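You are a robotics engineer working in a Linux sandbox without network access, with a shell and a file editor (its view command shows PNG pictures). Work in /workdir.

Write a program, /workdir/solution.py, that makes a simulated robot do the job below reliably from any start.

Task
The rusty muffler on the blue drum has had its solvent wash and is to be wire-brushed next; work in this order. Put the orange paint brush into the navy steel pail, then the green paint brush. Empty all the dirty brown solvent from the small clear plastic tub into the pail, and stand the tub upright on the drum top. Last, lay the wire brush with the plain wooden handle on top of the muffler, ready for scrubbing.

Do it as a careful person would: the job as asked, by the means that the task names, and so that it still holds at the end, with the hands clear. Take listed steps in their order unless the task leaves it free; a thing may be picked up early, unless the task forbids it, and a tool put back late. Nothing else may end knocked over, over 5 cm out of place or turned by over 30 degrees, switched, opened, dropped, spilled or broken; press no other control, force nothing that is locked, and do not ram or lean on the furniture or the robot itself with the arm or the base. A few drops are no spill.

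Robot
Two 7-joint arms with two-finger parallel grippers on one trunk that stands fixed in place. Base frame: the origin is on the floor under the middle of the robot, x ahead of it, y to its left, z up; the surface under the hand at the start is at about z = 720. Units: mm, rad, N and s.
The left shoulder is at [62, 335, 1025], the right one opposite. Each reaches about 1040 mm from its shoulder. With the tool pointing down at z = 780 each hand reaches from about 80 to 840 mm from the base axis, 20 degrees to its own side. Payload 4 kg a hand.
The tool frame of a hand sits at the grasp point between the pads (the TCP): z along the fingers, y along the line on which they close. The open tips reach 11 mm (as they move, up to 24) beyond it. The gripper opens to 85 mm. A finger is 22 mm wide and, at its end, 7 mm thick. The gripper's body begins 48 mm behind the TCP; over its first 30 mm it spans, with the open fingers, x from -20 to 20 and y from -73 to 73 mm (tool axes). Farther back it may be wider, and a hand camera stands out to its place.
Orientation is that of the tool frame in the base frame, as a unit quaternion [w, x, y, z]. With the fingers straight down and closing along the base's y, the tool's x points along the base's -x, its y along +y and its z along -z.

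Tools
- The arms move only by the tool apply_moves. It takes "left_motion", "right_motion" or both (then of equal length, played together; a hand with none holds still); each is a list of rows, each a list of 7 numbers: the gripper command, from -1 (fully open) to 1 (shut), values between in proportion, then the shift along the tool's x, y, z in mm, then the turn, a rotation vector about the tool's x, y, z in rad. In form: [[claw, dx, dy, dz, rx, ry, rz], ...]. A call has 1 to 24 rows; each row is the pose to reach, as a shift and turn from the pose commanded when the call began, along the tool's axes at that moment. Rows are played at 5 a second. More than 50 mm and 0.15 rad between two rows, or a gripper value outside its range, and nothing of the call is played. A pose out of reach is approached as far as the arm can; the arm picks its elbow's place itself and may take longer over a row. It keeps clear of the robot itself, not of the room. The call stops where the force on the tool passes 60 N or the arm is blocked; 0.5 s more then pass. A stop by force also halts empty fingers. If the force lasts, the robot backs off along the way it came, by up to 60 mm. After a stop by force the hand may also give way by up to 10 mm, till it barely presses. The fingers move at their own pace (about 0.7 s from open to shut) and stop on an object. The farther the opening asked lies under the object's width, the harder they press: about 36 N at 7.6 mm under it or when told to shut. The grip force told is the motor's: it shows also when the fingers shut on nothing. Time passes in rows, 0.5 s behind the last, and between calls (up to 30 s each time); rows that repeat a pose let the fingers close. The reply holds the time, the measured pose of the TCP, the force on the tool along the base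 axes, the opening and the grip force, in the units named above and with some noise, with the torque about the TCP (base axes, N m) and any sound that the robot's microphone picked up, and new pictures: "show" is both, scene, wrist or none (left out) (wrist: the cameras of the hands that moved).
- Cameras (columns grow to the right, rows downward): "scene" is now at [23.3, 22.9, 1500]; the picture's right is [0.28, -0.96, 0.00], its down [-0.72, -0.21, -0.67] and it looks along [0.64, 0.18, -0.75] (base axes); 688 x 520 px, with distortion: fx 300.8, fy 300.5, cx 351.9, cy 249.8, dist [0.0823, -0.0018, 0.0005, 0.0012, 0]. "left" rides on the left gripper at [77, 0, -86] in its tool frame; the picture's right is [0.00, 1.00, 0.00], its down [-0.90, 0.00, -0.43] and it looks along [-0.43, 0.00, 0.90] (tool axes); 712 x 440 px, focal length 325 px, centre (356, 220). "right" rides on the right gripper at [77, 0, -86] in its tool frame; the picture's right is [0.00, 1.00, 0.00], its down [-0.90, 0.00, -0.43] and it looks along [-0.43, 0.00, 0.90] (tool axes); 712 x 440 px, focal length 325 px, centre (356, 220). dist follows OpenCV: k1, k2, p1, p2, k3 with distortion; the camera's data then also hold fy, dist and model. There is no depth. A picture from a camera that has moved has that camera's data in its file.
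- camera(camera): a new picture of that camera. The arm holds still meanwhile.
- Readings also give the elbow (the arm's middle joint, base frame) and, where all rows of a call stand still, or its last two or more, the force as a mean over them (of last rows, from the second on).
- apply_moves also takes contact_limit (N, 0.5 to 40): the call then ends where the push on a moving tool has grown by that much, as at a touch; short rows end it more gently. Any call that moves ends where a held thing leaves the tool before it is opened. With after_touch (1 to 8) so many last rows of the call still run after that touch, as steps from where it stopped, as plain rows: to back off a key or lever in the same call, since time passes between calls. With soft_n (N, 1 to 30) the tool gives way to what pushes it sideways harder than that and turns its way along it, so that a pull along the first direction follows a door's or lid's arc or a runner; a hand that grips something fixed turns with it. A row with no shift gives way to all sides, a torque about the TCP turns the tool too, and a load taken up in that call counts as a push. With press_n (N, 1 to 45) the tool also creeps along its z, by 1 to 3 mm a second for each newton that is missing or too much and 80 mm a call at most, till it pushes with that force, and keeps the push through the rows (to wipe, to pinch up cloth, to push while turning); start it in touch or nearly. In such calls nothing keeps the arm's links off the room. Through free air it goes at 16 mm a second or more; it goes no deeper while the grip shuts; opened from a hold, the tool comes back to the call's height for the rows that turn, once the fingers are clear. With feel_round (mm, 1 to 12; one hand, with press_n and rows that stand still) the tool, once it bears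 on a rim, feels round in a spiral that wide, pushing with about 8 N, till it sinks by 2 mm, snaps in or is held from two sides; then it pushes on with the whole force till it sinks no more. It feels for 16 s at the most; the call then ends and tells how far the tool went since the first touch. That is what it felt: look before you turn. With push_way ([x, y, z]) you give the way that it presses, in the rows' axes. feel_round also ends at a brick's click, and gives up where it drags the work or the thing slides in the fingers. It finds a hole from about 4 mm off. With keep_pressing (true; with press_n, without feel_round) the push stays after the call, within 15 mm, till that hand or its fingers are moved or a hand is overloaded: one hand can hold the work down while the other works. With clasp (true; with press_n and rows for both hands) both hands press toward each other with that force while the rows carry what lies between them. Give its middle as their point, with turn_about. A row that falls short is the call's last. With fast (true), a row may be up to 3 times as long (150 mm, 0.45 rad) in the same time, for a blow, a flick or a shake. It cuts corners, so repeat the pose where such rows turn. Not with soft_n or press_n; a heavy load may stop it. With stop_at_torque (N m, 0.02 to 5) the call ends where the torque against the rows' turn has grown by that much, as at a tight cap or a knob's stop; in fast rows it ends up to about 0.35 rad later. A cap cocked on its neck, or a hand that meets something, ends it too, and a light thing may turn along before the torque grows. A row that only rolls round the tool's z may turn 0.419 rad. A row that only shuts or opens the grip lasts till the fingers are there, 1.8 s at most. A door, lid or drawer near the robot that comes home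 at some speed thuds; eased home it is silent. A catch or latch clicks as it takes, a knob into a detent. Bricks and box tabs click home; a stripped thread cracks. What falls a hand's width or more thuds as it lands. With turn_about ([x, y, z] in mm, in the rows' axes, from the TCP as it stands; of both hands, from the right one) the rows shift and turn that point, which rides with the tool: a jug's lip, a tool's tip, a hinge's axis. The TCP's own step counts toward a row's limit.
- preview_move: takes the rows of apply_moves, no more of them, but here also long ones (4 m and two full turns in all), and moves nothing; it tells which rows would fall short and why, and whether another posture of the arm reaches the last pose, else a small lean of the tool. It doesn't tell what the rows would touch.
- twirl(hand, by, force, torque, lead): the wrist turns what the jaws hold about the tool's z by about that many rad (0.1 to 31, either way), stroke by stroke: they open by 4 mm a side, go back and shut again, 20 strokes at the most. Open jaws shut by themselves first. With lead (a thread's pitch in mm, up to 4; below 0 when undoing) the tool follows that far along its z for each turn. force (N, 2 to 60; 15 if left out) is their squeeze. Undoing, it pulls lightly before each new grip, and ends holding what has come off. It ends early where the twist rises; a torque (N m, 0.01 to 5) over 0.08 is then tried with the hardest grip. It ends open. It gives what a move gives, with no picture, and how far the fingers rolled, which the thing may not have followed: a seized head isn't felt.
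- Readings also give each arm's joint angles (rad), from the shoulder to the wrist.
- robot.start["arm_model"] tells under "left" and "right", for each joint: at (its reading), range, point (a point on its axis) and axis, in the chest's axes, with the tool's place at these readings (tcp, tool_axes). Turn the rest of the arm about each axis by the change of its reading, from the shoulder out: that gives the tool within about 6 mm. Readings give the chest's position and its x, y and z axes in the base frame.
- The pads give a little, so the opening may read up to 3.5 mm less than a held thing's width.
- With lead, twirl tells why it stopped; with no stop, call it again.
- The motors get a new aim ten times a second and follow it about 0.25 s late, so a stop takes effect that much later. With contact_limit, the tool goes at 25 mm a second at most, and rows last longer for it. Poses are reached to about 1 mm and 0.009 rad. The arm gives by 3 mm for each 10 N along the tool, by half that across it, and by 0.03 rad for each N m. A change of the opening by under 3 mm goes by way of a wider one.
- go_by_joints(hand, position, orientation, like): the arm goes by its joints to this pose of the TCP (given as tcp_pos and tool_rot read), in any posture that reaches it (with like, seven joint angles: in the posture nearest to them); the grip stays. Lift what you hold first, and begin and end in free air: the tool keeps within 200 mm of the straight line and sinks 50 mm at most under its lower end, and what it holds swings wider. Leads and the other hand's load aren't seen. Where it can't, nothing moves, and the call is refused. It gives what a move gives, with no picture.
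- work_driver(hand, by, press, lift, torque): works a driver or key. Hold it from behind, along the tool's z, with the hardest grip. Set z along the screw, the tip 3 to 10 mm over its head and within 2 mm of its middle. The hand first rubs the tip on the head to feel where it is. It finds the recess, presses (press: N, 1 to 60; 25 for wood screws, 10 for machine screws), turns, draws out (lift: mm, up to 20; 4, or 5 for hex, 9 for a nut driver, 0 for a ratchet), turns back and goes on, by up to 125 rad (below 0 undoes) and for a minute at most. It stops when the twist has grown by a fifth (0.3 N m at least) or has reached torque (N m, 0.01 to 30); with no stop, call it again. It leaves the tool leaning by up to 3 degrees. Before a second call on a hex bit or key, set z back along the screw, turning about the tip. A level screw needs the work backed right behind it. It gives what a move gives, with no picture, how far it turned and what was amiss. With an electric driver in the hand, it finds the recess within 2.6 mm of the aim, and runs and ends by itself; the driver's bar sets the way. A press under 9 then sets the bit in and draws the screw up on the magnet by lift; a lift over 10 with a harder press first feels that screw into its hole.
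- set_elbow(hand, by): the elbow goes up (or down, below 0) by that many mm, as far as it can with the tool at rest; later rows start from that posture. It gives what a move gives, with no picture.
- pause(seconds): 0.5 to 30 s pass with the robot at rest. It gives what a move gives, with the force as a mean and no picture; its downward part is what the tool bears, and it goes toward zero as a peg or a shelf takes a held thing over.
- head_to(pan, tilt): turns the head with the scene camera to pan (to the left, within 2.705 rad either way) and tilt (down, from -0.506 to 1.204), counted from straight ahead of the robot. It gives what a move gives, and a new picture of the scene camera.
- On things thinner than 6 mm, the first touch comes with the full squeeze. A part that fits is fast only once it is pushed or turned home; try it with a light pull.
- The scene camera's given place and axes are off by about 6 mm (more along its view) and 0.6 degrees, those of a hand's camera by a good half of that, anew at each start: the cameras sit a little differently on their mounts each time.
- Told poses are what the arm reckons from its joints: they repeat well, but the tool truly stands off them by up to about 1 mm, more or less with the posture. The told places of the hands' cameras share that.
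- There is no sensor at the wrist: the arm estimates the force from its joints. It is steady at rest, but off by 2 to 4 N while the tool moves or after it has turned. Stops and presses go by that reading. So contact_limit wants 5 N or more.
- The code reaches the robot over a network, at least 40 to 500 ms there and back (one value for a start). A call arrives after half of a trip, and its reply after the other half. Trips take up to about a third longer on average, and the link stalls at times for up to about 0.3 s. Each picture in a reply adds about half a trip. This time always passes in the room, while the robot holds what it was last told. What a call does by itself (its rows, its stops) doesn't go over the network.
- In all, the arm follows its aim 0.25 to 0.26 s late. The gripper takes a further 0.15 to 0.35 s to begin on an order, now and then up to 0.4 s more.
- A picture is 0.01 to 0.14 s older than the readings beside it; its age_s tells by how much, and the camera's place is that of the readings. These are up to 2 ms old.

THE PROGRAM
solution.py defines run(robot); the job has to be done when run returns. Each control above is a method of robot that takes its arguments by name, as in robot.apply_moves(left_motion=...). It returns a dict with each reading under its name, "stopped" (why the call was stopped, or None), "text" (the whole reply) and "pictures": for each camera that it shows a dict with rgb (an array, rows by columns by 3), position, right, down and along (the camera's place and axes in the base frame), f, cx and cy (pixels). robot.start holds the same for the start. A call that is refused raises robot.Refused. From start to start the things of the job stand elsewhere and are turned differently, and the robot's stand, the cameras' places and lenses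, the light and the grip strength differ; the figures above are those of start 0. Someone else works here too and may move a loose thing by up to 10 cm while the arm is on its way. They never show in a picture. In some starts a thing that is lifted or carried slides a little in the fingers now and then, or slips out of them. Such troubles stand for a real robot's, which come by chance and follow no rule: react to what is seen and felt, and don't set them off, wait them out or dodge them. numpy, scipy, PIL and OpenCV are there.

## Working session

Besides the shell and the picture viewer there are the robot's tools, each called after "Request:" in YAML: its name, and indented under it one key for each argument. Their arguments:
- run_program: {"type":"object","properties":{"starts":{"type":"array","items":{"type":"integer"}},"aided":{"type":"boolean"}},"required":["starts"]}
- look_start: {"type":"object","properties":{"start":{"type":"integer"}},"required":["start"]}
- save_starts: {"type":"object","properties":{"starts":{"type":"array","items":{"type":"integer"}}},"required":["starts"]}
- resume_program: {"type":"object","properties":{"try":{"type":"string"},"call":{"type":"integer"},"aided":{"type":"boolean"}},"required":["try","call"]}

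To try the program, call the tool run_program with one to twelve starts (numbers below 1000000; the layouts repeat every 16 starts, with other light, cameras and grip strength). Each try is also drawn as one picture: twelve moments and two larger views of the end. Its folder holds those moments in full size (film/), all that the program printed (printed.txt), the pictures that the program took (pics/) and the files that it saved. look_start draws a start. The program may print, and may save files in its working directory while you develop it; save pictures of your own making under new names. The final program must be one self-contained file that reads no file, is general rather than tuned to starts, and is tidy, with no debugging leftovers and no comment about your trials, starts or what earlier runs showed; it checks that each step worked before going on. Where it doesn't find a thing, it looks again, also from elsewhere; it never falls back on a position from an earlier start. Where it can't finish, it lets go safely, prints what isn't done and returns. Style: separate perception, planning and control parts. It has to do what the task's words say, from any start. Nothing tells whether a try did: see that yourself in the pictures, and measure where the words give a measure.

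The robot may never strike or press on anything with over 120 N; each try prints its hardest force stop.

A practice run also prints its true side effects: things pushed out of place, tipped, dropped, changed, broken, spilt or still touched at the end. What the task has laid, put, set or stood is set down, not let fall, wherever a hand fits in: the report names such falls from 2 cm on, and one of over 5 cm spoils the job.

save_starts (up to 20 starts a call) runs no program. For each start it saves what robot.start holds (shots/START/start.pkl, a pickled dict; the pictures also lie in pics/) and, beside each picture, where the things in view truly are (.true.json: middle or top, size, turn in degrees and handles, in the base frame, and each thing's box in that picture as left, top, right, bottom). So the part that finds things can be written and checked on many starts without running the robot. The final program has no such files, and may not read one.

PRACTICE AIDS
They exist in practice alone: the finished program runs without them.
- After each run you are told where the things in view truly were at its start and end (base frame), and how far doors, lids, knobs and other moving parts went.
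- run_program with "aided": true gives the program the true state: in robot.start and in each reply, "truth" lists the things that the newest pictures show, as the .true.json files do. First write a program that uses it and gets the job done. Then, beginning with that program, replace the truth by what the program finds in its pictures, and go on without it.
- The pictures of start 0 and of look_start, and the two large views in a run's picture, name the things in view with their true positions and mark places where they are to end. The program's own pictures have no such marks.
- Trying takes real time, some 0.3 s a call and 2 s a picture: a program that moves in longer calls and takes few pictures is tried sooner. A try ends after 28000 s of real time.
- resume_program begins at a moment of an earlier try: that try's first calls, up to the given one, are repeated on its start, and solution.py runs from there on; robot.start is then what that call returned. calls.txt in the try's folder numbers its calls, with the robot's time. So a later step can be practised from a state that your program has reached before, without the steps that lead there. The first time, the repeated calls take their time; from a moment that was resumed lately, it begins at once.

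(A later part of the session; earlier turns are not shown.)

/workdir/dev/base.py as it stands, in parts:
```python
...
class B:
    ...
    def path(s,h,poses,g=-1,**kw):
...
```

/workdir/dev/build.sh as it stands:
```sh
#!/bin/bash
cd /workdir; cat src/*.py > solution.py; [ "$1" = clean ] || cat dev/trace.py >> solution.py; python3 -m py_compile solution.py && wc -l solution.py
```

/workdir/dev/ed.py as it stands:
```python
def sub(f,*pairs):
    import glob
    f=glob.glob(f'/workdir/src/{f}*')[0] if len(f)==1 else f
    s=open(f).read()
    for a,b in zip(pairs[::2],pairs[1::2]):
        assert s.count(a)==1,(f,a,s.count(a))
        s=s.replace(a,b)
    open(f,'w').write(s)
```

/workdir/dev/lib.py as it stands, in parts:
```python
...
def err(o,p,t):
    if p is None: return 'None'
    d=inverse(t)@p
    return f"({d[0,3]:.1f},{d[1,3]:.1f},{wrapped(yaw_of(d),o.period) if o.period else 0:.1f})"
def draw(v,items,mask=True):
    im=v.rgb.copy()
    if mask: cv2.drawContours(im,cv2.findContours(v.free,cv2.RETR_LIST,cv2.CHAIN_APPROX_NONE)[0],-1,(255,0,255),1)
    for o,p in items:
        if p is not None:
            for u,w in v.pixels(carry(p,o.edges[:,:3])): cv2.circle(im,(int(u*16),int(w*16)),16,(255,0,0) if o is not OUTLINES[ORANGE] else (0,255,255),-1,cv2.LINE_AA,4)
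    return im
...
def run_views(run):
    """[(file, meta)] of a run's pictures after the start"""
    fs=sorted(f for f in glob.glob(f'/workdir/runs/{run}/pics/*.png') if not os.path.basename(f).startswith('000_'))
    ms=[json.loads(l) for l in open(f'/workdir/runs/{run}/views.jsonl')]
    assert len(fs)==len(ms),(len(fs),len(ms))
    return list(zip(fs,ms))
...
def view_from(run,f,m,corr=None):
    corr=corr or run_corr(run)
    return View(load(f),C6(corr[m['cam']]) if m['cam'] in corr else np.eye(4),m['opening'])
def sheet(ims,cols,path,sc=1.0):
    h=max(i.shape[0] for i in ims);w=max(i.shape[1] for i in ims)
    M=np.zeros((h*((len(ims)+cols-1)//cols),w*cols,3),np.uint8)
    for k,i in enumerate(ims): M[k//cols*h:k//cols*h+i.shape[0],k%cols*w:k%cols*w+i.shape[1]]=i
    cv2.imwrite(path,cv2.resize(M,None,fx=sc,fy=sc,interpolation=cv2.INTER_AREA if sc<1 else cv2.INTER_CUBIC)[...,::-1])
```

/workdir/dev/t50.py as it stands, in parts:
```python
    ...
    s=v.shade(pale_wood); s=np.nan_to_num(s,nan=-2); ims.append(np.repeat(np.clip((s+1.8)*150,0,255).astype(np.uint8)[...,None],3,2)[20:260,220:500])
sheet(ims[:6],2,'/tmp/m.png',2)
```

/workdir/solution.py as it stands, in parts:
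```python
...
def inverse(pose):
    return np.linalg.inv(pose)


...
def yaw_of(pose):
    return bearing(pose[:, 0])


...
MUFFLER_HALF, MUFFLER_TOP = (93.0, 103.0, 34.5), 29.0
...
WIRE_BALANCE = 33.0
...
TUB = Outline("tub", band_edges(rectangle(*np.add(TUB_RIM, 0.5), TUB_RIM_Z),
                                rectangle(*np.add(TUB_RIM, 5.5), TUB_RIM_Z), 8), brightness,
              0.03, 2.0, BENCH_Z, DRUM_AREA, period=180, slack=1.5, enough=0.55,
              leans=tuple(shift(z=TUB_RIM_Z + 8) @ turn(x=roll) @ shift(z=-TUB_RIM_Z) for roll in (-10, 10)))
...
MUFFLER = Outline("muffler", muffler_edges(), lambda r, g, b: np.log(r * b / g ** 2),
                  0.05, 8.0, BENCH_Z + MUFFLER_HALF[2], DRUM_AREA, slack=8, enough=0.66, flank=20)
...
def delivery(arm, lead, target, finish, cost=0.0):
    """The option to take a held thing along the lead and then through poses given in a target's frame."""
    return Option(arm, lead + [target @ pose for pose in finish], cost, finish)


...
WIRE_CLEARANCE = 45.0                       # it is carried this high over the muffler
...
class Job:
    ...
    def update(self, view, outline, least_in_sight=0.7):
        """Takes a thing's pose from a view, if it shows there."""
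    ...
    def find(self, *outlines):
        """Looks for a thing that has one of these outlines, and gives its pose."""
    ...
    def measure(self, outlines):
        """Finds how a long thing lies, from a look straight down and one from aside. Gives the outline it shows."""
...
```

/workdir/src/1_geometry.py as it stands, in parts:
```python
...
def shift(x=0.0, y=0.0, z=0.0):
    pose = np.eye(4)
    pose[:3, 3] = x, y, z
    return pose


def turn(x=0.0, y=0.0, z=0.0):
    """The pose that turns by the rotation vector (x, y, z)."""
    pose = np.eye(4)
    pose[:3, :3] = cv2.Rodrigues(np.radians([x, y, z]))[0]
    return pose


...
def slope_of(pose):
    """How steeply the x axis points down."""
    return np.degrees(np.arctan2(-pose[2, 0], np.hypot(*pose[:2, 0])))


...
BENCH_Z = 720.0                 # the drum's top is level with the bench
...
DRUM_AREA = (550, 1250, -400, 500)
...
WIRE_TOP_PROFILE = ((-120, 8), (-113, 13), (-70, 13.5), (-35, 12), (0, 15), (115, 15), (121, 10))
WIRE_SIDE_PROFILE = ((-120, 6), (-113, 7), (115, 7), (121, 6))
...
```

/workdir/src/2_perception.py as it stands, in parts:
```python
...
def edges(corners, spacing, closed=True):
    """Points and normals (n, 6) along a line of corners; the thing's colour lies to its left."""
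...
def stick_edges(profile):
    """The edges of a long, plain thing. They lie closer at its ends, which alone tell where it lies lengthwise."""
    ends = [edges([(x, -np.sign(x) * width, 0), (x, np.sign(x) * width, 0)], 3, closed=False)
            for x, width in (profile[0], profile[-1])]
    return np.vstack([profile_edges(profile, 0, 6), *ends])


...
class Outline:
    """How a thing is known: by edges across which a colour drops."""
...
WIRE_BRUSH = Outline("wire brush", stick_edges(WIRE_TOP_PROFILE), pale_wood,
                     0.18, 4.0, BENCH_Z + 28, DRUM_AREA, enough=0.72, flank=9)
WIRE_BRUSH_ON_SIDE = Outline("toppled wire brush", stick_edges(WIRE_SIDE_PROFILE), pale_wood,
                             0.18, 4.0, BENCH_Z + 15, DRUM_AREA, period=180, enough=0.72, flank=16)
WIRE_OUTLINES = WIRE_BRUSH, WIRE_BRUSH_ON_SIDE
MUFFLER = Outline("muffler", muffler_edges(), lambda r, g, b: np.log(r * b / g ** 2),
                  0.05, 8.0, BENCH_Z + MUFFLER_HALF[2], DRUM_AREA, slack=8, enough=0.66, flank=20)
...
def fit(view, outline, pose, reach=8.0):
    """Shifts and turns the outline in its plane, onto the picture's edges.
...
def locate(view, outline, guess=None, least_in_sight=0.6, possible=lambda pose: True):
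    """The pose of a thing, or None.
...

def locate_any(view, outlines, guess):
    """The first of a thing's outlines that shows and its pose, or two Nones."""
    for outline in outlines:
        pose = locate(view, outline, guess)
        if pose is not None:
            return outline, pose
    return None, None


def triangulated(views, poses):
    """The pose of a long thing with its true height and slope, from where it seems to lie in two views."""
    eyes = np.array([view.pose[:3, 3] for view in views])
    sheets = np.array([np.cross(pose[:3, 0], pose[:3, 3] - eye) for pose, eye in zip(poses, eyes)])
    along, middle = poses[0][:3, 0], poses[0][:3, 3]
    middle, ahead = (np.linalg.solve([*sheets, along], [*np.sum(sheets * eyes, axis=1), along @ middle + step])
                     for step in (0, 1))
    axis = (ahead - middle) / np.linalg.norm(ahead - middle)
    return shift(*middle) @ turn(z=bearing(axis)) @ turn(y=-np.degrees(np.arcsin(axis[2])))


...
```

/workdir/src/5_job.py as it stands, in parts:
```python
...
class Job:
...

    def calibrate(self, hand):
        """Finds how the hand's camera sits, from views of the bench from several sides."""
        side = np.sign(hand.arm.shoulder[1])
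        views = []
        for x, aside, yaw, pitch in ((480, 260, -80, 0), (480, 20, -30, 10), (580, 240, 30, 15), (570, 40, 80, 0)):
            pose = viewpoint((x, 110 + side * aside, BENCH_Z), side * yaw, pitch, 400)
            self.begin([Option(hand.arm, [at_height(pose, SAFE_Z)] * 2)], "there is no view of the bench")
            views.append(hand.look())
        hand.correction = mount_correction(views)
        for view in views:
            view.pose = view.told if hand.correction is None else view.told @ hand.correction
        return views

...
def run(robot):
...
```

View /workdir/runs/063_start9001/film.png

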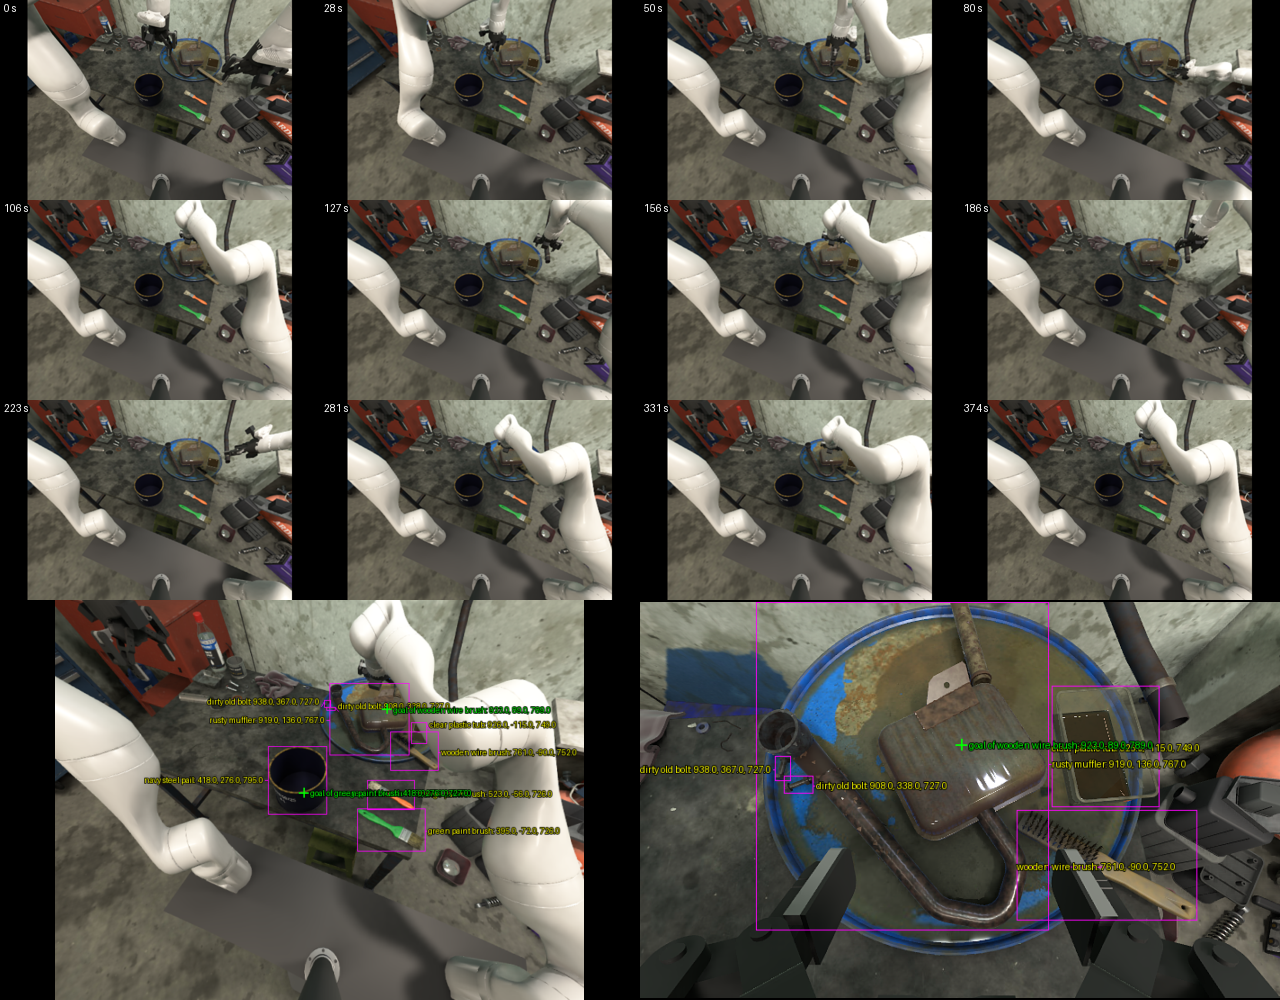

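```bash
cd /workdir && python3 - <<'E'
import sys; sys.path.insert(0,'dev')
from ed import sub
sub('1','''WIRE_SIDE_PROFILE = ((-120, 6), (-113, 7), (115, 7), (121, 6))
''','''WIRE_SIDE_PROFILE = ((-120, 6), (-113, 7), (115, 7), (121, 6))
WIRE_BRISTLES = (14.0, 116.0, 29.0)     # x from, x to, and how far they reach from the wood's middle
''')
sub('2','''def band_edges(''','''def toppled_edges(side):
    """The edges of the wire brush's wood and of its dark bristles, which point to this side."""
    first, last, reach = WIRE_BRISTLES
    block = np.array([(first, 11, 0), (first, reach, 0), (last, reach, 0), (last, 11, 0)]) * [1, side, 1]
    return np.vstack([stick_edges(WIRE_SIDE_PROFILE), edges(block[::side], 5, closed=False)])


def band_edges(''',
'''WIRE_BRUSH_ON_SIDE = Outline("toppled wire brush", stick_edges(WIRE_SIDE_PROFILE), pale_wood,
                             0.18, 4.0, BENCH_Z + 15, DRUM_AREA, period=180, enough=0.72, flank=16)
WIRE_OUTLINES = WIRE_BRUSH, WIRE_BRUSH_ON_SIDE
''','''WIRE_OUTLINES = (               # on its bristles, on either side, and on its back with only the handle's wood in sight
    WIRE_BRUSH,
    *(replace(WIRE_BRUSH, edges=toppled_edges(side), z=BENCH_Z + 15, slack=3.5, flank=20) for side in (1, -1)),
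    replace(WIRE_BRUSH, edges=stick_edges((*WIRE_TOP_PROFILE[:-2], (WIRE_BRISTLES[0], 15))), z=BENCH_Z + 8, enough=0.8),
)
''')
sub('3','''WIRE_GRIP_PLACES = {WIRE_BRUSH: (42, 25, -20, -50, -70), WIRE_BRUSH_ON_SIDE: (-15, -45, -70)}
''','')
E
cd dev; cat > t51.py <<'E'
from lib import *
from multiprocessing import Pool
def one(run):
    out=[];ims=[];last=None
    for f,m in run_views(run):
        t=[t for t in m['truth'] or [] if 'wire' in t['name']]
        if not t or m['cam']=='scene' or 'calibrate' in m['where'] or 'watch' in m['where']: continue
        t=t[0]; key=(t['centre'],np.round(np.array(m['pos'])/30).tolist())
        if t['tilt']<20 or key in out: continue
        out.append(key)
        v=view_from(run,f,m); T=shift(*t['centre'])@turn(z=t['yaw'])
        if t['tilt']>150: T=T@shift(z=-11)
        s=''
        for k,o in enumerate(WIRE_OUTLINES):
            p=locate(v,replace(o,enough=0.5),T,0.2 if 'take' in m['where'] else 0.6)
            if p is not None:
                q=fit(v,o,p); s+=f" {k}:{q[2]/q[1]:.2f}/{q[1]:.1f}"+(err(o,p,T) if q[2]/q[1]>o.enough else '')
                if q[2]/q[1]>o.enough and 'measure' in m['where'] and len(ims)<2: ims.append(draw(v,[(o,p)],0)[20:280,200:520])
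        print(run[-4:],f[-13:-10],m['where'][-2][:7],t['tilt'],s,flush=True)
    return ims
with Pool(2) as p: ims=sum(p.map(one,[os.path.basename(d) for d in sorted(glob.glob('../runs/063_*'))]),[])
sheet(ims[:12],4,'/tmp/m.png',1.2)
E
python3 t51.py | sort | cut -c1-120
```

```text
9000 101 view_of 87  1:0.63/0.7 3:0.48/1.0
9000 110 view_of 87  0:0.51/1.0 1:0.89/1.0(-4.0,-11.8,0.8) 2:0.71/1.0 3:0.55/1.0
9000 113 view_of 87  0:0.43/1.0 1:0.88/1.0(-5.8,-11.4,-0.5) 2:0.78/1.0(-9.5,-10.9,-0.1)
9000 116 measure 87  0:0.54/1.0 1:0.51/1.0 2:0.53/1.0 3:0.52/1.0
9000 122 take 87  1:0.87/1.0(4.1,-11.3,-0.3) 2:0.72/1.0 3:0.66/1.0
9000 124 take 87  1:0.72/1.0(2.7,-11.2,-0.4) 2:0.73/0.9(35.6,-11.3,179.6) 3:0.49/1.0
9000 139 view_of 87  0:0.45/1.0 1:0.91/1.0(-5.3,-11.4,-0.5) 2:0.73/1.0(-6.2,-11.0,-0.1)
9000 152 take 87  1:0.90/0.9(5.3,-11.1,-0.4) 2:0.75/0.9(5.8,-11.0,-0.4) 3:0.72/1.0
9000 156 take 87  0:0.65/0.5 1:0.84/0.8(-5.2,-11.3,-0.4) 2:0.72/0.7(0.3,-11.3,-0.3) 3:0.54/0.7
9000 166 view_of 87  1:0.55/0.9 3:0.52/1.0
9000 174 view_of 87  0:0.56/1.0 1:0.97/1.0(-4.4,-11.7,0.3) 2:0.72/1.0(-2.0,-11.3,0.7) 3:0.49/1.0
9000 178 view_of 87  0:0.59/1.0 1:0.94/1.0(-6.1,-11.3,0.2) 2:0.71/1.0
9000 180 measure 87  0:0.54/0.9 1:0.56/1.0 2:0.51/1.0 3:0.64/1.0
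9000 186 take 87  0:0.54/1.0 1:0.89/1.0(3.4,-11.6,0.1) 2:0.78/1.0(-3.8,-11.7,-179.6) 3:0.69/1.0
9000 188 take 87  1:0.91/0.9(9.0,-11.2,0.2) 2:0.73/0.8(8.0,-11.1,0.2) 3:0.60/1.0
9000 191 take 87  0:0.50/0.6 1:0.83/0.7(-0.1,-11.3,0.5) 2:0.69/0.7
9000 206 view_of 89  0:0.51/1.0 1:0.89/1.0(-2.6,-13.4,0.4) 2:0.68/1.0 3:0.52/1.0
9001 /07 view_of 173  0:0.79/0.7(-1.5,-0.3,1.1) 1:0.53/0.8 2:0.67/0.8 3:0.85/0.8(36.3,1.4,2.0)
9001 /08 view_of 173  0:0.69/1.0 1:0.56/1.0 2:0.64/1.0 3:0.91/1.0(-1.8,0.4,1.4)
9001 /08 view_of 173  0:0.80/1.0(-2.7,0.1,0.8) 1:0.50/0.9 2:0.53/1.0 3:0.94/1.0(-12.0,0.2,1.2)
9001 058 view_of 173  0:0.62/0.6 1:0.65/0.7 2:0.60/0.7 3:0.98/0.6(-10.3,-0.5,1.9)
9001 068 view_of 173  0:0.76/1.0(-2.8,0.9,0.7) 3:1.00/1.0(-2.1,-0.4,-0.7)
9001 070 view_of 173  0:0.71/1.0 2:0.49/1.0 3:0.99/1.0(-2.5,-0.5,-0.6)
9001 074 view_of 173  0:0.70/1.0 3:0.99/1.0(-2.2,-0.6,-0.7)
9001 097 view_of 173  0:0.80/1.0(-3.3,0.9,0.9) 3:0.99/1.0(-2.7,-0.1,-0.3)
9001 100 view_of 173  0:0.78/1.0(-3.0,0.4,0.7) 3:0.99/1.0(-2.7,-0.5,-0.4)
9001 103 view_of 173  0:0.72/1.0(-3.4,0.5,0.2) 2:0.51/1.0 3:0.99/1.0(-2.8,-0.0,-0.4)
9001 141 measure 173  0:0.71/1.0 1:0.71/1.0 2:0.73/1.0(-2.4,-0.6,3.4) 3:0.96/1.0(-2.7,-1.1,2.8)
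9001 147 take 173  0:0.69/0.9 1:0.47/0.8 2:0.50/0.9 3:0.89/0.7(0.4,0.5,-0.3)
9001 169 measure 173  0:0.71/1.0 1:0.72/1.0(-3.2,-1.3,3.1) 2:0.71/1.0 3:0.97/1.0(-2.6,-1.1,3.2)
9001 175 take 173  0:0.67/0.9 2:0.55/0.9 3:0.96/0.7(-1.1,0.3,-0.3)
9001 197 measure 173  0:0.73/1.0(-4.6,-2.1,2.2) 1:0.74/1.0(-2.7,-1.5,2.9) 2:0.78/1.0(-2.2,-1.0,3.4) 3:0.94/1.0(-2.4,-1.4
9001 203 take 173  0:0.67/1.0 1:0.59/0.9 2:0.51/1.0 3:0.87/1.0(2.1,0.6,-0.4)
9002 /11 take 108  0:0.56/0.9 1:0.80/0.8(-1.2,-11.0,-0.7) 2:0.79/0.8(-1.5,-11.5,-1.1) 3:0.60/1.0
9002 /12 take 105  0:0.67/0.6 1:0.88/0.5(0.2,-13.3,-0.7) 2:0.86/0.5(-0.5,-13.1,-0.4) 3:0.48/0.9
9002 /12 take 108  0:0.60/0.7 1:0.84/0.6(1.9,-13.0,-1.2) 2:0.81/0.6(1.5,-12.8,-1.0)
9002 /14 view_of 90  0:0.50/1.0 1:0.95/0.9(-3.3,-11.5,-0.3) 2:0.72/0.9 3:0.51/1.0
9002 100 view_of 108  0:0.59/0.7 1:0.91/0.7(-2.6,-11.2,-0.2) 2:0.91/0.6(-2.3,-11.5,-0.4) 3:0.46/1.0
9002 109 view_of 108  0:0.51/1.0 1:0.76/1.0(-0.3,-11.4,-0.4) 2:0.74/1.0(-5.2,-11.9,-0.7) 3:0.52/1.0
9002 111 measure 108  0:0.70/1.0 1:0.70/1.0 2:0.63/1.0 3:0.70/1.0
9006 059 view_of 87  0:0.54/0.8 1:0.76/0.8(-1.2,10.2,0.1) 2:0.75/0.8(-1.1,10.3,0.3) 3:0.48/1.0
9006 068 view_of 87  0:0.51/1.0 1:0.83/1.0(-1.6,10.1,0.2) 2:0.85/1.0(-1.4,10.2,0.3) 3:0.51/1.0
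9006 071 measure 87  0:0.56/1.0 1:0.69/1.0 2:0.73/1.0(-2.7,8.4,2.1) 3:0.48/1.0
9006 077 take 87  0:0.51/1.0 1:0.75/1.0(-8.0,10.2,0.2) 2:0.81/1.0(3.3,10.1,0.1) 3:0.58/1.0
9006 079 take 87  0:0.50/0.9 1:0.71/0.9 2:0.80/0.9(-15.3,10.3,0.0) 3:0.63/1.0
9006 083 take 87  0:0.59/0.6 1:0.76/0.7(-9.8,10.5,0.1) 2:0.94/0.6(15.6,10.3,-0.0) 3:0.51/0.6
9007 /08 take 164  0:0.88/1.0(-2.8,3.3,0.6) 1:0.55/0.9 2:0.52/1.0 3:0.78/1.0
9007 /08 take 164  0:0.89/0.8(-5.6,3.2,0.5) 2:0.63/0.9 3:0.70/1.0
9007 /09 take 164  0:0.91/0.7(-11.2,2.6,-0.6) 3:0.82/1.0(-12.2,2.4,-0.6)
9007 /10 view_of 87  1:0.69/0.7 2:0.52/0.7
9007 060 view_of 164  0:0.65/0.7 1:0.71/0.8 2:0.58/0.8
9007 070 view_of 164  0:0.87/1.0(-3.7,4.7,1.8) 1:0.61/1.0 2:0.58/1.0 3:0.91/1.0(-4.6,4.2,1.1)
9007 073 view_of 164  0:0.88/1.0(-4.0,4.7,1.5) 1:0.50/1.0 2:0.57/1.0 3:0.97/1.0(-2.4,4.2,0.6)
9007 076 measure 164  0:0.57/1.0 1:0.72/1.0(-3.3,8.6,7.7) 2:0.71/1.0 3:0.96/1.0(-3.2,4.1,4.1)
9007 110 view_of 87  1:0.59/0.8 2:0.61/0.9
9007 114 view_of 87  0:0.52/1.0 1:0.92/1.0(-7.5,-8.5,-0.1) 2:0.73/1.0(-6.8,-8.4,-0.0) 3:0.52/1.0
9007 119 view_of 87  0:0.58/1.0 1:0.95/1.0(-4.3,-9.0,0.3) 2:0.79/1.0(-5.9,-8.7,0.5) 3:0.55/1.0
9007 121 measure 87  0:0.55/1.0 1:0.56/1.0 2:0.53/1.0 3:0.57/1.0
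9007 127 take 87  1:0.71/1.0 2:0.62/1.0 3:0.52/1.0
9007 129 take 87  1:0.72/0.8 2:0.70/0.8 3:0.48/1.0
9007 132 take 87  0:0.56/0.6 1:0.77/0.7(-14.1,-10.3,0.5) 2:0.65/0.7 3:0.56/0.5
9007 147 view_of 89  0:0.63/0.8 1:0.86/1.0(-0.0,-10.8,-0.1) 2:0.71/1.0 3:0.54/1.0
9008 /08 take 87  0:0.50/1.0 1:0.76/1.0(1.9,8.8,0.1) 2:0.88/1.0(5.4,8.8,0.2) 3:0.54/1.0
9008 /08 take 87  0:0.58/0.9 1:0.76/0.9(1.4,9.0,-0.1) 2:0.82/0.9(-8.5,9.0,-0.1) 3:0.51/0.7
9008 /09 take 87  0:0.60/0.5 1:0.80/0.7(-9.1,9.0,0.0) 2:0.88/0.7(-9.7,8.9,0.1) 3:0.55/0.4
9008 060 view_of 87  1:0.66/0.7 2:0.56/0.6 3:0.57/1.0
9008 070 view_of 87  0:0.52/1.0 1:0.84/1.0(-2.5,12.4,-0.9) 2:0.81/1.0(-2.0,12.4,-0.8) 3:0.51/1.0
9008 073 view_of 87  0:0.51/1.0 1:0.82/1.0(-3.0,11.2,0.1) 2:0.82/1.0(-2.9,11.2,0.2) 3:0.54/1.0
9008 076 measure 87  0:0.50/1.0 1:0.60/1.0 2:0.60/1.0
9009 062 view_of 82  0:0.53/0.8 1:0.77/0.9(-3.4,12.7,1.7) 2:0.69/0.9
9009 072 view_of 82  0:0.53/1.0 1:0.68/1.0 2:0.81/1.0(7.8,12.7,0.1) 3:0.60/1.0
9009 074 measure 82  0:0.80/1.0(9.1,9.9,-4.4) 1:0.79/1.0(-3.8,11.5,-5.1) 2:0.78/1.0(10.0,10.7,-4.7) 3:0.79/1.0
9009 081 take 82  1:0.73/1.0(4.2,12.6,-0.1) 2:0.79/0.9(-12.8,12.7,-0.0)
9009 083 take 82  1:0.87/0.9(36.8,12.7,179.9) 2:0.72/0.8(1.4,12.9,0.0)
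9009 087 take 82  0:0.53/0.6 1:0.86/0.8(72.6,12.7,-179.9) 2:0.73/0.8(1.1,12.8,-0.3) 3:0.58/0.6
9009 099 view_of 85  1:0.67/0.9 2:0.72/0.9 3:0.53/0.8
9009 108 view_of 85  0:0.53/1.0 1:0.75/1.0(8.3,12.8,-0.4) 2:0.77/1.0(8.4,12.9,-0.4) 3:0.55/1.0
9009 110 measure 85  0:0.72/1.0(11.3,13.8,172.5) 1:0.81/1.0(10.9,10.6,-5.6) 2:0.80/1.0(10.6,10.9,-5.4) 3:0.81/1.0(114.6,
9009 117 take 85  0:0.51/1.0 1:0.76/1.0(4.3,13.1,-0.5) 2:0.75/0.9(-12.6,13.2,-0.6)
9009 119 take 85  0:0.50/0.8 1:0.86/0.9(37.7,12.6,179.4) 2:0.82/0.9(38.4,12.8,-0.5)
9009 122 take 85  0:0.58/0.6 1:0.89/0.8(72.9,11.5,179.1) 2:0.83/0.8(72.6,11.7,179.1) 3:0.61/0.6
9009 138 view_of 89  1:0.72/1.0 2:0.81/1.0(3.8,12.5,-0.4)
```

View /tmp/m.png

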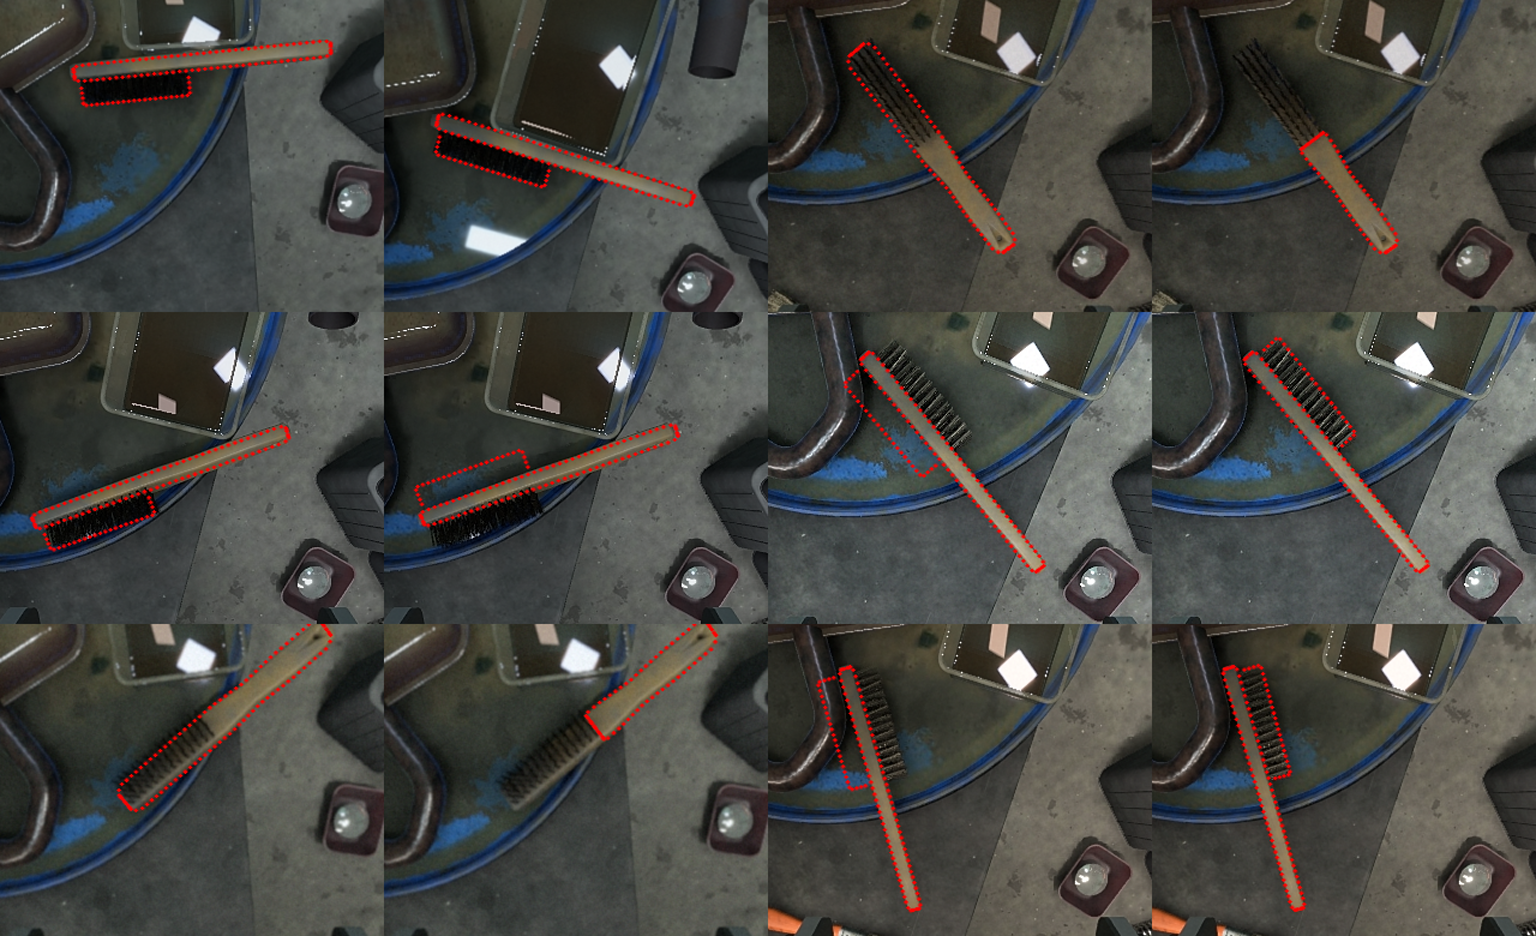

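```bash
cd /workdir && python3 - <<'E'
import sys; sys.path.insert(0,'dev')
from ed import sub
sub('1','''WIRE_BRISTLES = (14.0, 116.0, 29.0)     # x from, x to, and how far they reach from the wood's middle
''','''WIRE_HANDLE_PROFILE = (*WIRE_TOP_PROFILE[:-2], (14, 15))        # the wood that shows when the bristles point up
''')
s=open('src/2_perception.py').read()
a=s.index('def toppled_edges'); b=s.index('def band_edges'); s=s[:a]+s[b:]
a=s.index('WIRE_OUTLINES = ('); b=s.index('MUFFLER = Outline')
s=s[:a]+'''WIRE_BRUSH_ON_SIDE = replace(WIRE_BRUSH, edges=stick_edges(WIRE_SIDE_PROFILE), z=BENCH_Z + 15, period=180, flank=16)
WIRE_BRUSH_ON_BACK = replace(WIRE_BRUSH, edges=stick_edges(WIRE_HANDLE_PROFILE), z=BENCH_Z + 8, enough=0.8)
WIRE_OUTLINES = WIRE_BRUSH, WIRE_BRUSH_ON_SIDE, WIRE_BRUSH_ON_BACK
'''+s[b:]
a=s.index('def locate_any'); b=s.index('def triangulated')
s=s[:a]+'''def locate_any(view, outlines, guess):
    """The one of a thing's outlines that shows best and its pose, or two Nones."""
    def margin(match):
        _, in_sight, there = fit(view, *match)
        return there - match[0].enough * in_sight

    found = [(outline, pose) for outline in outlines if (pose := locate(view, outline, guess)) is not None]
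    return max(found, key=margin, default=(None, None))


'''+s[b:]
open('src/2_perception.py','w').write(s)
E
grep -n "WIRE_GRIP_PLACES\|ON_MUFFLER\|WIRE_CLEARANCE" src/*; cd dev; cat > t52.py <<'E'
from lib import *
from multiprocessing import Pool
VAR={'s2.5f16':dict(),'s3.5f16':dict(slack=3.5),'s3.5f22':dict(slack=3.5,flank=22),'s3.5f28':dict(slack=3.5,flank=28)}
def one(run):
    vs=run_views(run); rows=[]
    for (f0,m0),(f,m) in zip(vs,vs[1:]):
        if m['where'][-2]!='measure' or m0['where'][-2]!='view_of': continue
        t=[t for t in m['truth'] if 'wire' in t['name']][0]
        a,b=view_from(run,f0,m0),view_from(run,f,m); T=shift(*t['centre'][:2],751)@turn(z=t['yaw'])
        s=f"{run[-4:]} {f.split('/')[-1][:3]} tilt {t['tilt']} z {t['centre'][2]+11*np.cos(np.radians(t['tilt'])):.0f}"
        for n,k in VAR.items():
            O=(WIRE_BRUSH,replace(WIRE_BRUSH_ON_SIDE,**k),WIRE_BRUSH_ON_BACK)
            o,p=locate_any(a,O,T)
            if o is None: s+=' | none'; continue
            q=locate(b,replace(o,enough=0.5),p)
            s+=f" | {O.index(o)} {fit(a,o,p)[2]:.2f} "
            if q is not None: r=triangulated((a,b),(p,q)); s+=f"{fit(b,o,q)[2]:.2f} z{r[2,3]:.0f} s{slope_of(r):.0f}"
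            if O.index(o)!=1: break
        rows.append(s)
    return rows
with Pool(2) as p: print(*sum(p.map(one,[os.path.basename(d) for d in sorted(glob.glob('../runs/063_*'))]),[]),sep='\n')
E
python3 t52.py
```

```text
src/3_planning.py:495:WIRE_CLEARANCE = 45.0                       # it is carried this high over the muffler
src/3_planning.py:496:ON_MUFFLER = shift(z=MUFFLER_TOP + 20)      # where its point of balance is to lie, in the muffler's frame
src/3_planning.py:511:    lift = max(0, (muffler @ ON_MUFFLER)[2, 3] + WIRE_CLEARANCE - brush[2, 3])
src/3_planning.py:514:        rest = ON_MUFFLER @ turn(z=yaw_of(brush) + swing - yaw_of(muffler)) @ shift(x=-WIRE_BALANCE) @ grasp
src/3_planning.py:515:        options.append(delivery(arm, [shift(z=lift) @ tool], muffler, [shift(z=WIRE_CLEARANCE) @ rest, rest]))
src/3_planning.py:523:    for along, yaw, pitch, skew in product(WIRE_GRIP_PLACES[outline], (0, 180), (45, 52, 35, 20), WIRE_SKEWS):
src/5_job.py:362:        aim = self.find(MUFFLER) @ ON_MUFFLER
9000 034 tilt 0 z 749 | 0 1.00 0.94 z752 s-0
9000 076 tilt 0 z 749 | 0 1.00 0.95 z752 s-0
9000 116 tilt 87 z 744 | 1 0.93 0.58 z750 s1 | 1 0.93 0.71 z750 s2 | 1 0.95 0.53 z750 s-0 | 1 0.95 
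9000 144 tilt 87 z 744 | 1 0.93 0.61 z749 s1 | 1 0.93 0.74 z750 s1 | 1 0.95 0.51 z750 s-0 | 1 0.96 
9000 180 tilt 87 z 746 | 1 0.90 0.61 z752 s2 | 1 0.92 0.72 z753 s2 | 1 0.91 0.48 z754 s1 | 1 0.90 
9001 033 tilt 0 z 749 | 0 1.00 0.94 z751 s0
9001 141 tilt 173 z 741 | 2 1.00 0.94 z743 s7
9001 169 tilt 173 z 741 | 2 0.94 0.91 z743 s6
9001 197 tilt 173 z 741 | 2 1.00 0.93 z743 s7
9001 224 tilt 173 z 741 | 2 0.96 0.93 z742 s7
9002 033 tilt 0 z 749 | 0 1.00 0.93 z751 s-0
9002 074 tilt 0 z 749 | 0 1.00 0.84 z753 s2
9002 111 tilt 108 z 745 | 1 0.80 0.77 z748 s2 | 1 0.88 0.79 z748 s2 | 1 0.86 0.76 z746 s3 | 1 0.86 0.72 z744 s4
9003 033 tilt 0 z 749 | 0 1.00 0.96 z752 s-0
9003 075 tilt 0 z 749 | 0 0.98 0.90 z751 s-1
9003 114 tilt 0 z 749 | 0 0.91 0.93 z752 s-0
9004 033 tilt 0 z 749 | 0 0.98 0.95 z750 s-0
9004 074 tilt 0 z 749 | 0 0.98 0.88 z752 s-1
9004 113 tilt 0 z 749 | 0 0.99 0.95 z750 s-0
9005 038 tilt 0 z 749 | 0 1.00 0.93 z752 s-0
9005 080 tilt 0 z 749 | 0 0.99 0.90 z750 s-1
9005 116 tilt 0 z 749 | 0 0.98 0.96 z751 s-1
9006 033 tilt 0 z 749 | 0 0.96 0.95 z751 s-0
9006 071 tilt 87 z 746 | 1 0.97 0.76 z749 s4 | 1 0.99 0.76 z750 s4 | 1 0.96 0.77 z748 s5 | 1 0.91 0.77 z747 s5
9006 109 tilt 0 z 749 | 0 1.00 0.88 z750 s0
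9007 033 tilt 0 z 749 | 0 0.96 0.95 z750 s0
9007 076 tilt 164 z 744 | 2 0.97 0.94 z745 s7
9007 121 tilt 87 z 749 | 1 0.96 0.66 z754 s4 | 1 0.97 0.75 z755 s4 | 1 0.93 0.59 z755 s2 | 1 0.90 0.36 z752 s6
9008 033 tilt 0 z 749 | 0 0.99 0.95 z751 s-0
9008 076 tilt 87 z 748 | 1 0.96 0.64 z751 s4 | 1 0.99 0.65 z752 s3 | 1 0.93 0.66 z750 s5 | 1 0.91 0.71 z747 s6
9008 116 tilt 0 z 749 | 0 1.00 0.95 z752 s1
9009 035 tilt 0 z 749 | 0 0.98 0.95 z751 s-1
9009 074 tilt 82 z 763 | 1 0.98 0.70 z763 s-9 | 1 0.98 0.72 z764 s-10 | 1 0.98 0.95 z765 s-11 | 1 0.99 0.95 z765 s-11
9009 110 tilt 85 z 765 | 1 0.95 0.62 z768 s-11 | 1 0.98 0.89 z768 s-11 | 1 0.97 0.99 z767 s-11 | 1 0.97 0.98 z767 s-11
```

```bash
cd /workdir && python3 - <<'E'
import sys; sys.path.insert(0,'dev')
from ed import sub
sub('2','''WIRE_BRUSH_ON_SIDE = replace(WIRE_BRUSH, edges=stick_edges(WIRE_SIDE_PROFILE), z=BENCH_Z + 15, period=180, flank=16)
''','''WIRE_BRUSH_ON_SIDE = replace(WIRE_BRUSH, edges=stick_edges(WIRE_SIDE_PROFILE), z=BENCH_Z + 15,
                             period=180, slack=3.5, flank=16)
''')
sub('3','''WIRE_CLEARANCE = 45.0                       # it is carried this high over the muffler
ON_MUFFLER = shift(z=MUFFLER_TOP + 20)      # where its point of balance is to lie, in the muffler's frame
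''','''WIRE_CARRY_HEIGHT = 65.0                    # of the wood over the muffler
ON_MUFFLER = shift(z=MUFFLER_TOP)           # its point of balance is to lie over this place, in the muffler's frame
WIRE_GRIP_PLACES = {WIRE_BRUSH: (42, 25, -20, -50, -70), WIRE_BRUSH_ON_SIDE: (-15, -45, -70),
                    WIRE_BRUSH_ON_BACK: (-10, -50, -70)}
''','''    opening: float


def wire_lay_options(arm, tool, grasp, muffler):
    """Paths that lay the brush level on the muffler's box."""
    brush = tool @ inverse(grasp)
    lift = max(0, (muffler @ ON_MUFFLER)[2, 3] + WIRE_CLEARANCE - brush[2, 3])
    options = []
    for swing in range(-120, 121, 10):
        rest = ON_MUFFLER @ turn(z=yaw_of(brush) + swing - yaw_of(muffler)) @ shift(x=-WIRE_BALANCE) @ grasp
        options.append(delivery(arm, [shift(z=lift) @ tool], muffler, [shift(z=WIRE_CLEARANCE) @ rest, rest]))
''','''    opening: float
    height: float               # how low over the muffler the wood has to go for the brush to bear


def wire_lay_options(arm, tool, hold, muffler):
    """Paths that lay the brush level on the muffler's box."""
    brush = tool @ inverse(hold.grasp)
    lift = max(0, (muffler @ ON_MUFFLER)[2, 3] + WIRE_CARRY_HEIGHT - brush[2, 3])
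    options = []
    for swing in range(-120, 121, 10):
        laid = ON_MUFFLER @ turn(z=yaw_of(brush) + swing - yaw_of(muffler)) @ shift(x=-WIRE_BALANCE) @ hold.grasp
        finish = [shift(z=height) @ laid for height in (WIRE_CARRY_HEIGHT, hold.height)]
        options.append(delivery(arm, [shift(z=lift) @ tool], muffler, finish))
''','''WIRE_OPENING + 0.6 * abs(skew))''','''WIRE_OPENING + 0.6 * abs(skew), outline.z - BENCH_Z - 8)''')
sub('5','''                _, second = locate_any(aside, (*outlines, replace(outline, enough=0.55)), first)
''','''                second = locate(aside, replace(outline, enough=0.55), first)
''','''        outline = self.measure(WIRE_OUTLINES)
''','''        self.update(self.view, TUB)
        outline = self.measure(WIRE_OUTLINES)
''','grip.choice.grasp, muffler))','grip.choice, muffler))','hand.pose, hold.grasp, muffler))','hand.pose, hold, muffler))',
'''        aim = self.find(MUFFLER) @ ON_MUFFLER
''','''        aim = self.find(MUFFLER) @ ON_MUFFLER @ shift(z=20)
''')
E
dev/build.sh; cat dev/drop_hook.py >> solution.py; echo 'WIRE,DROPS,SHARE,TILT=False,1,(0.1,0.55),12' >> solution.py
```

```text
1664 solution.py
```

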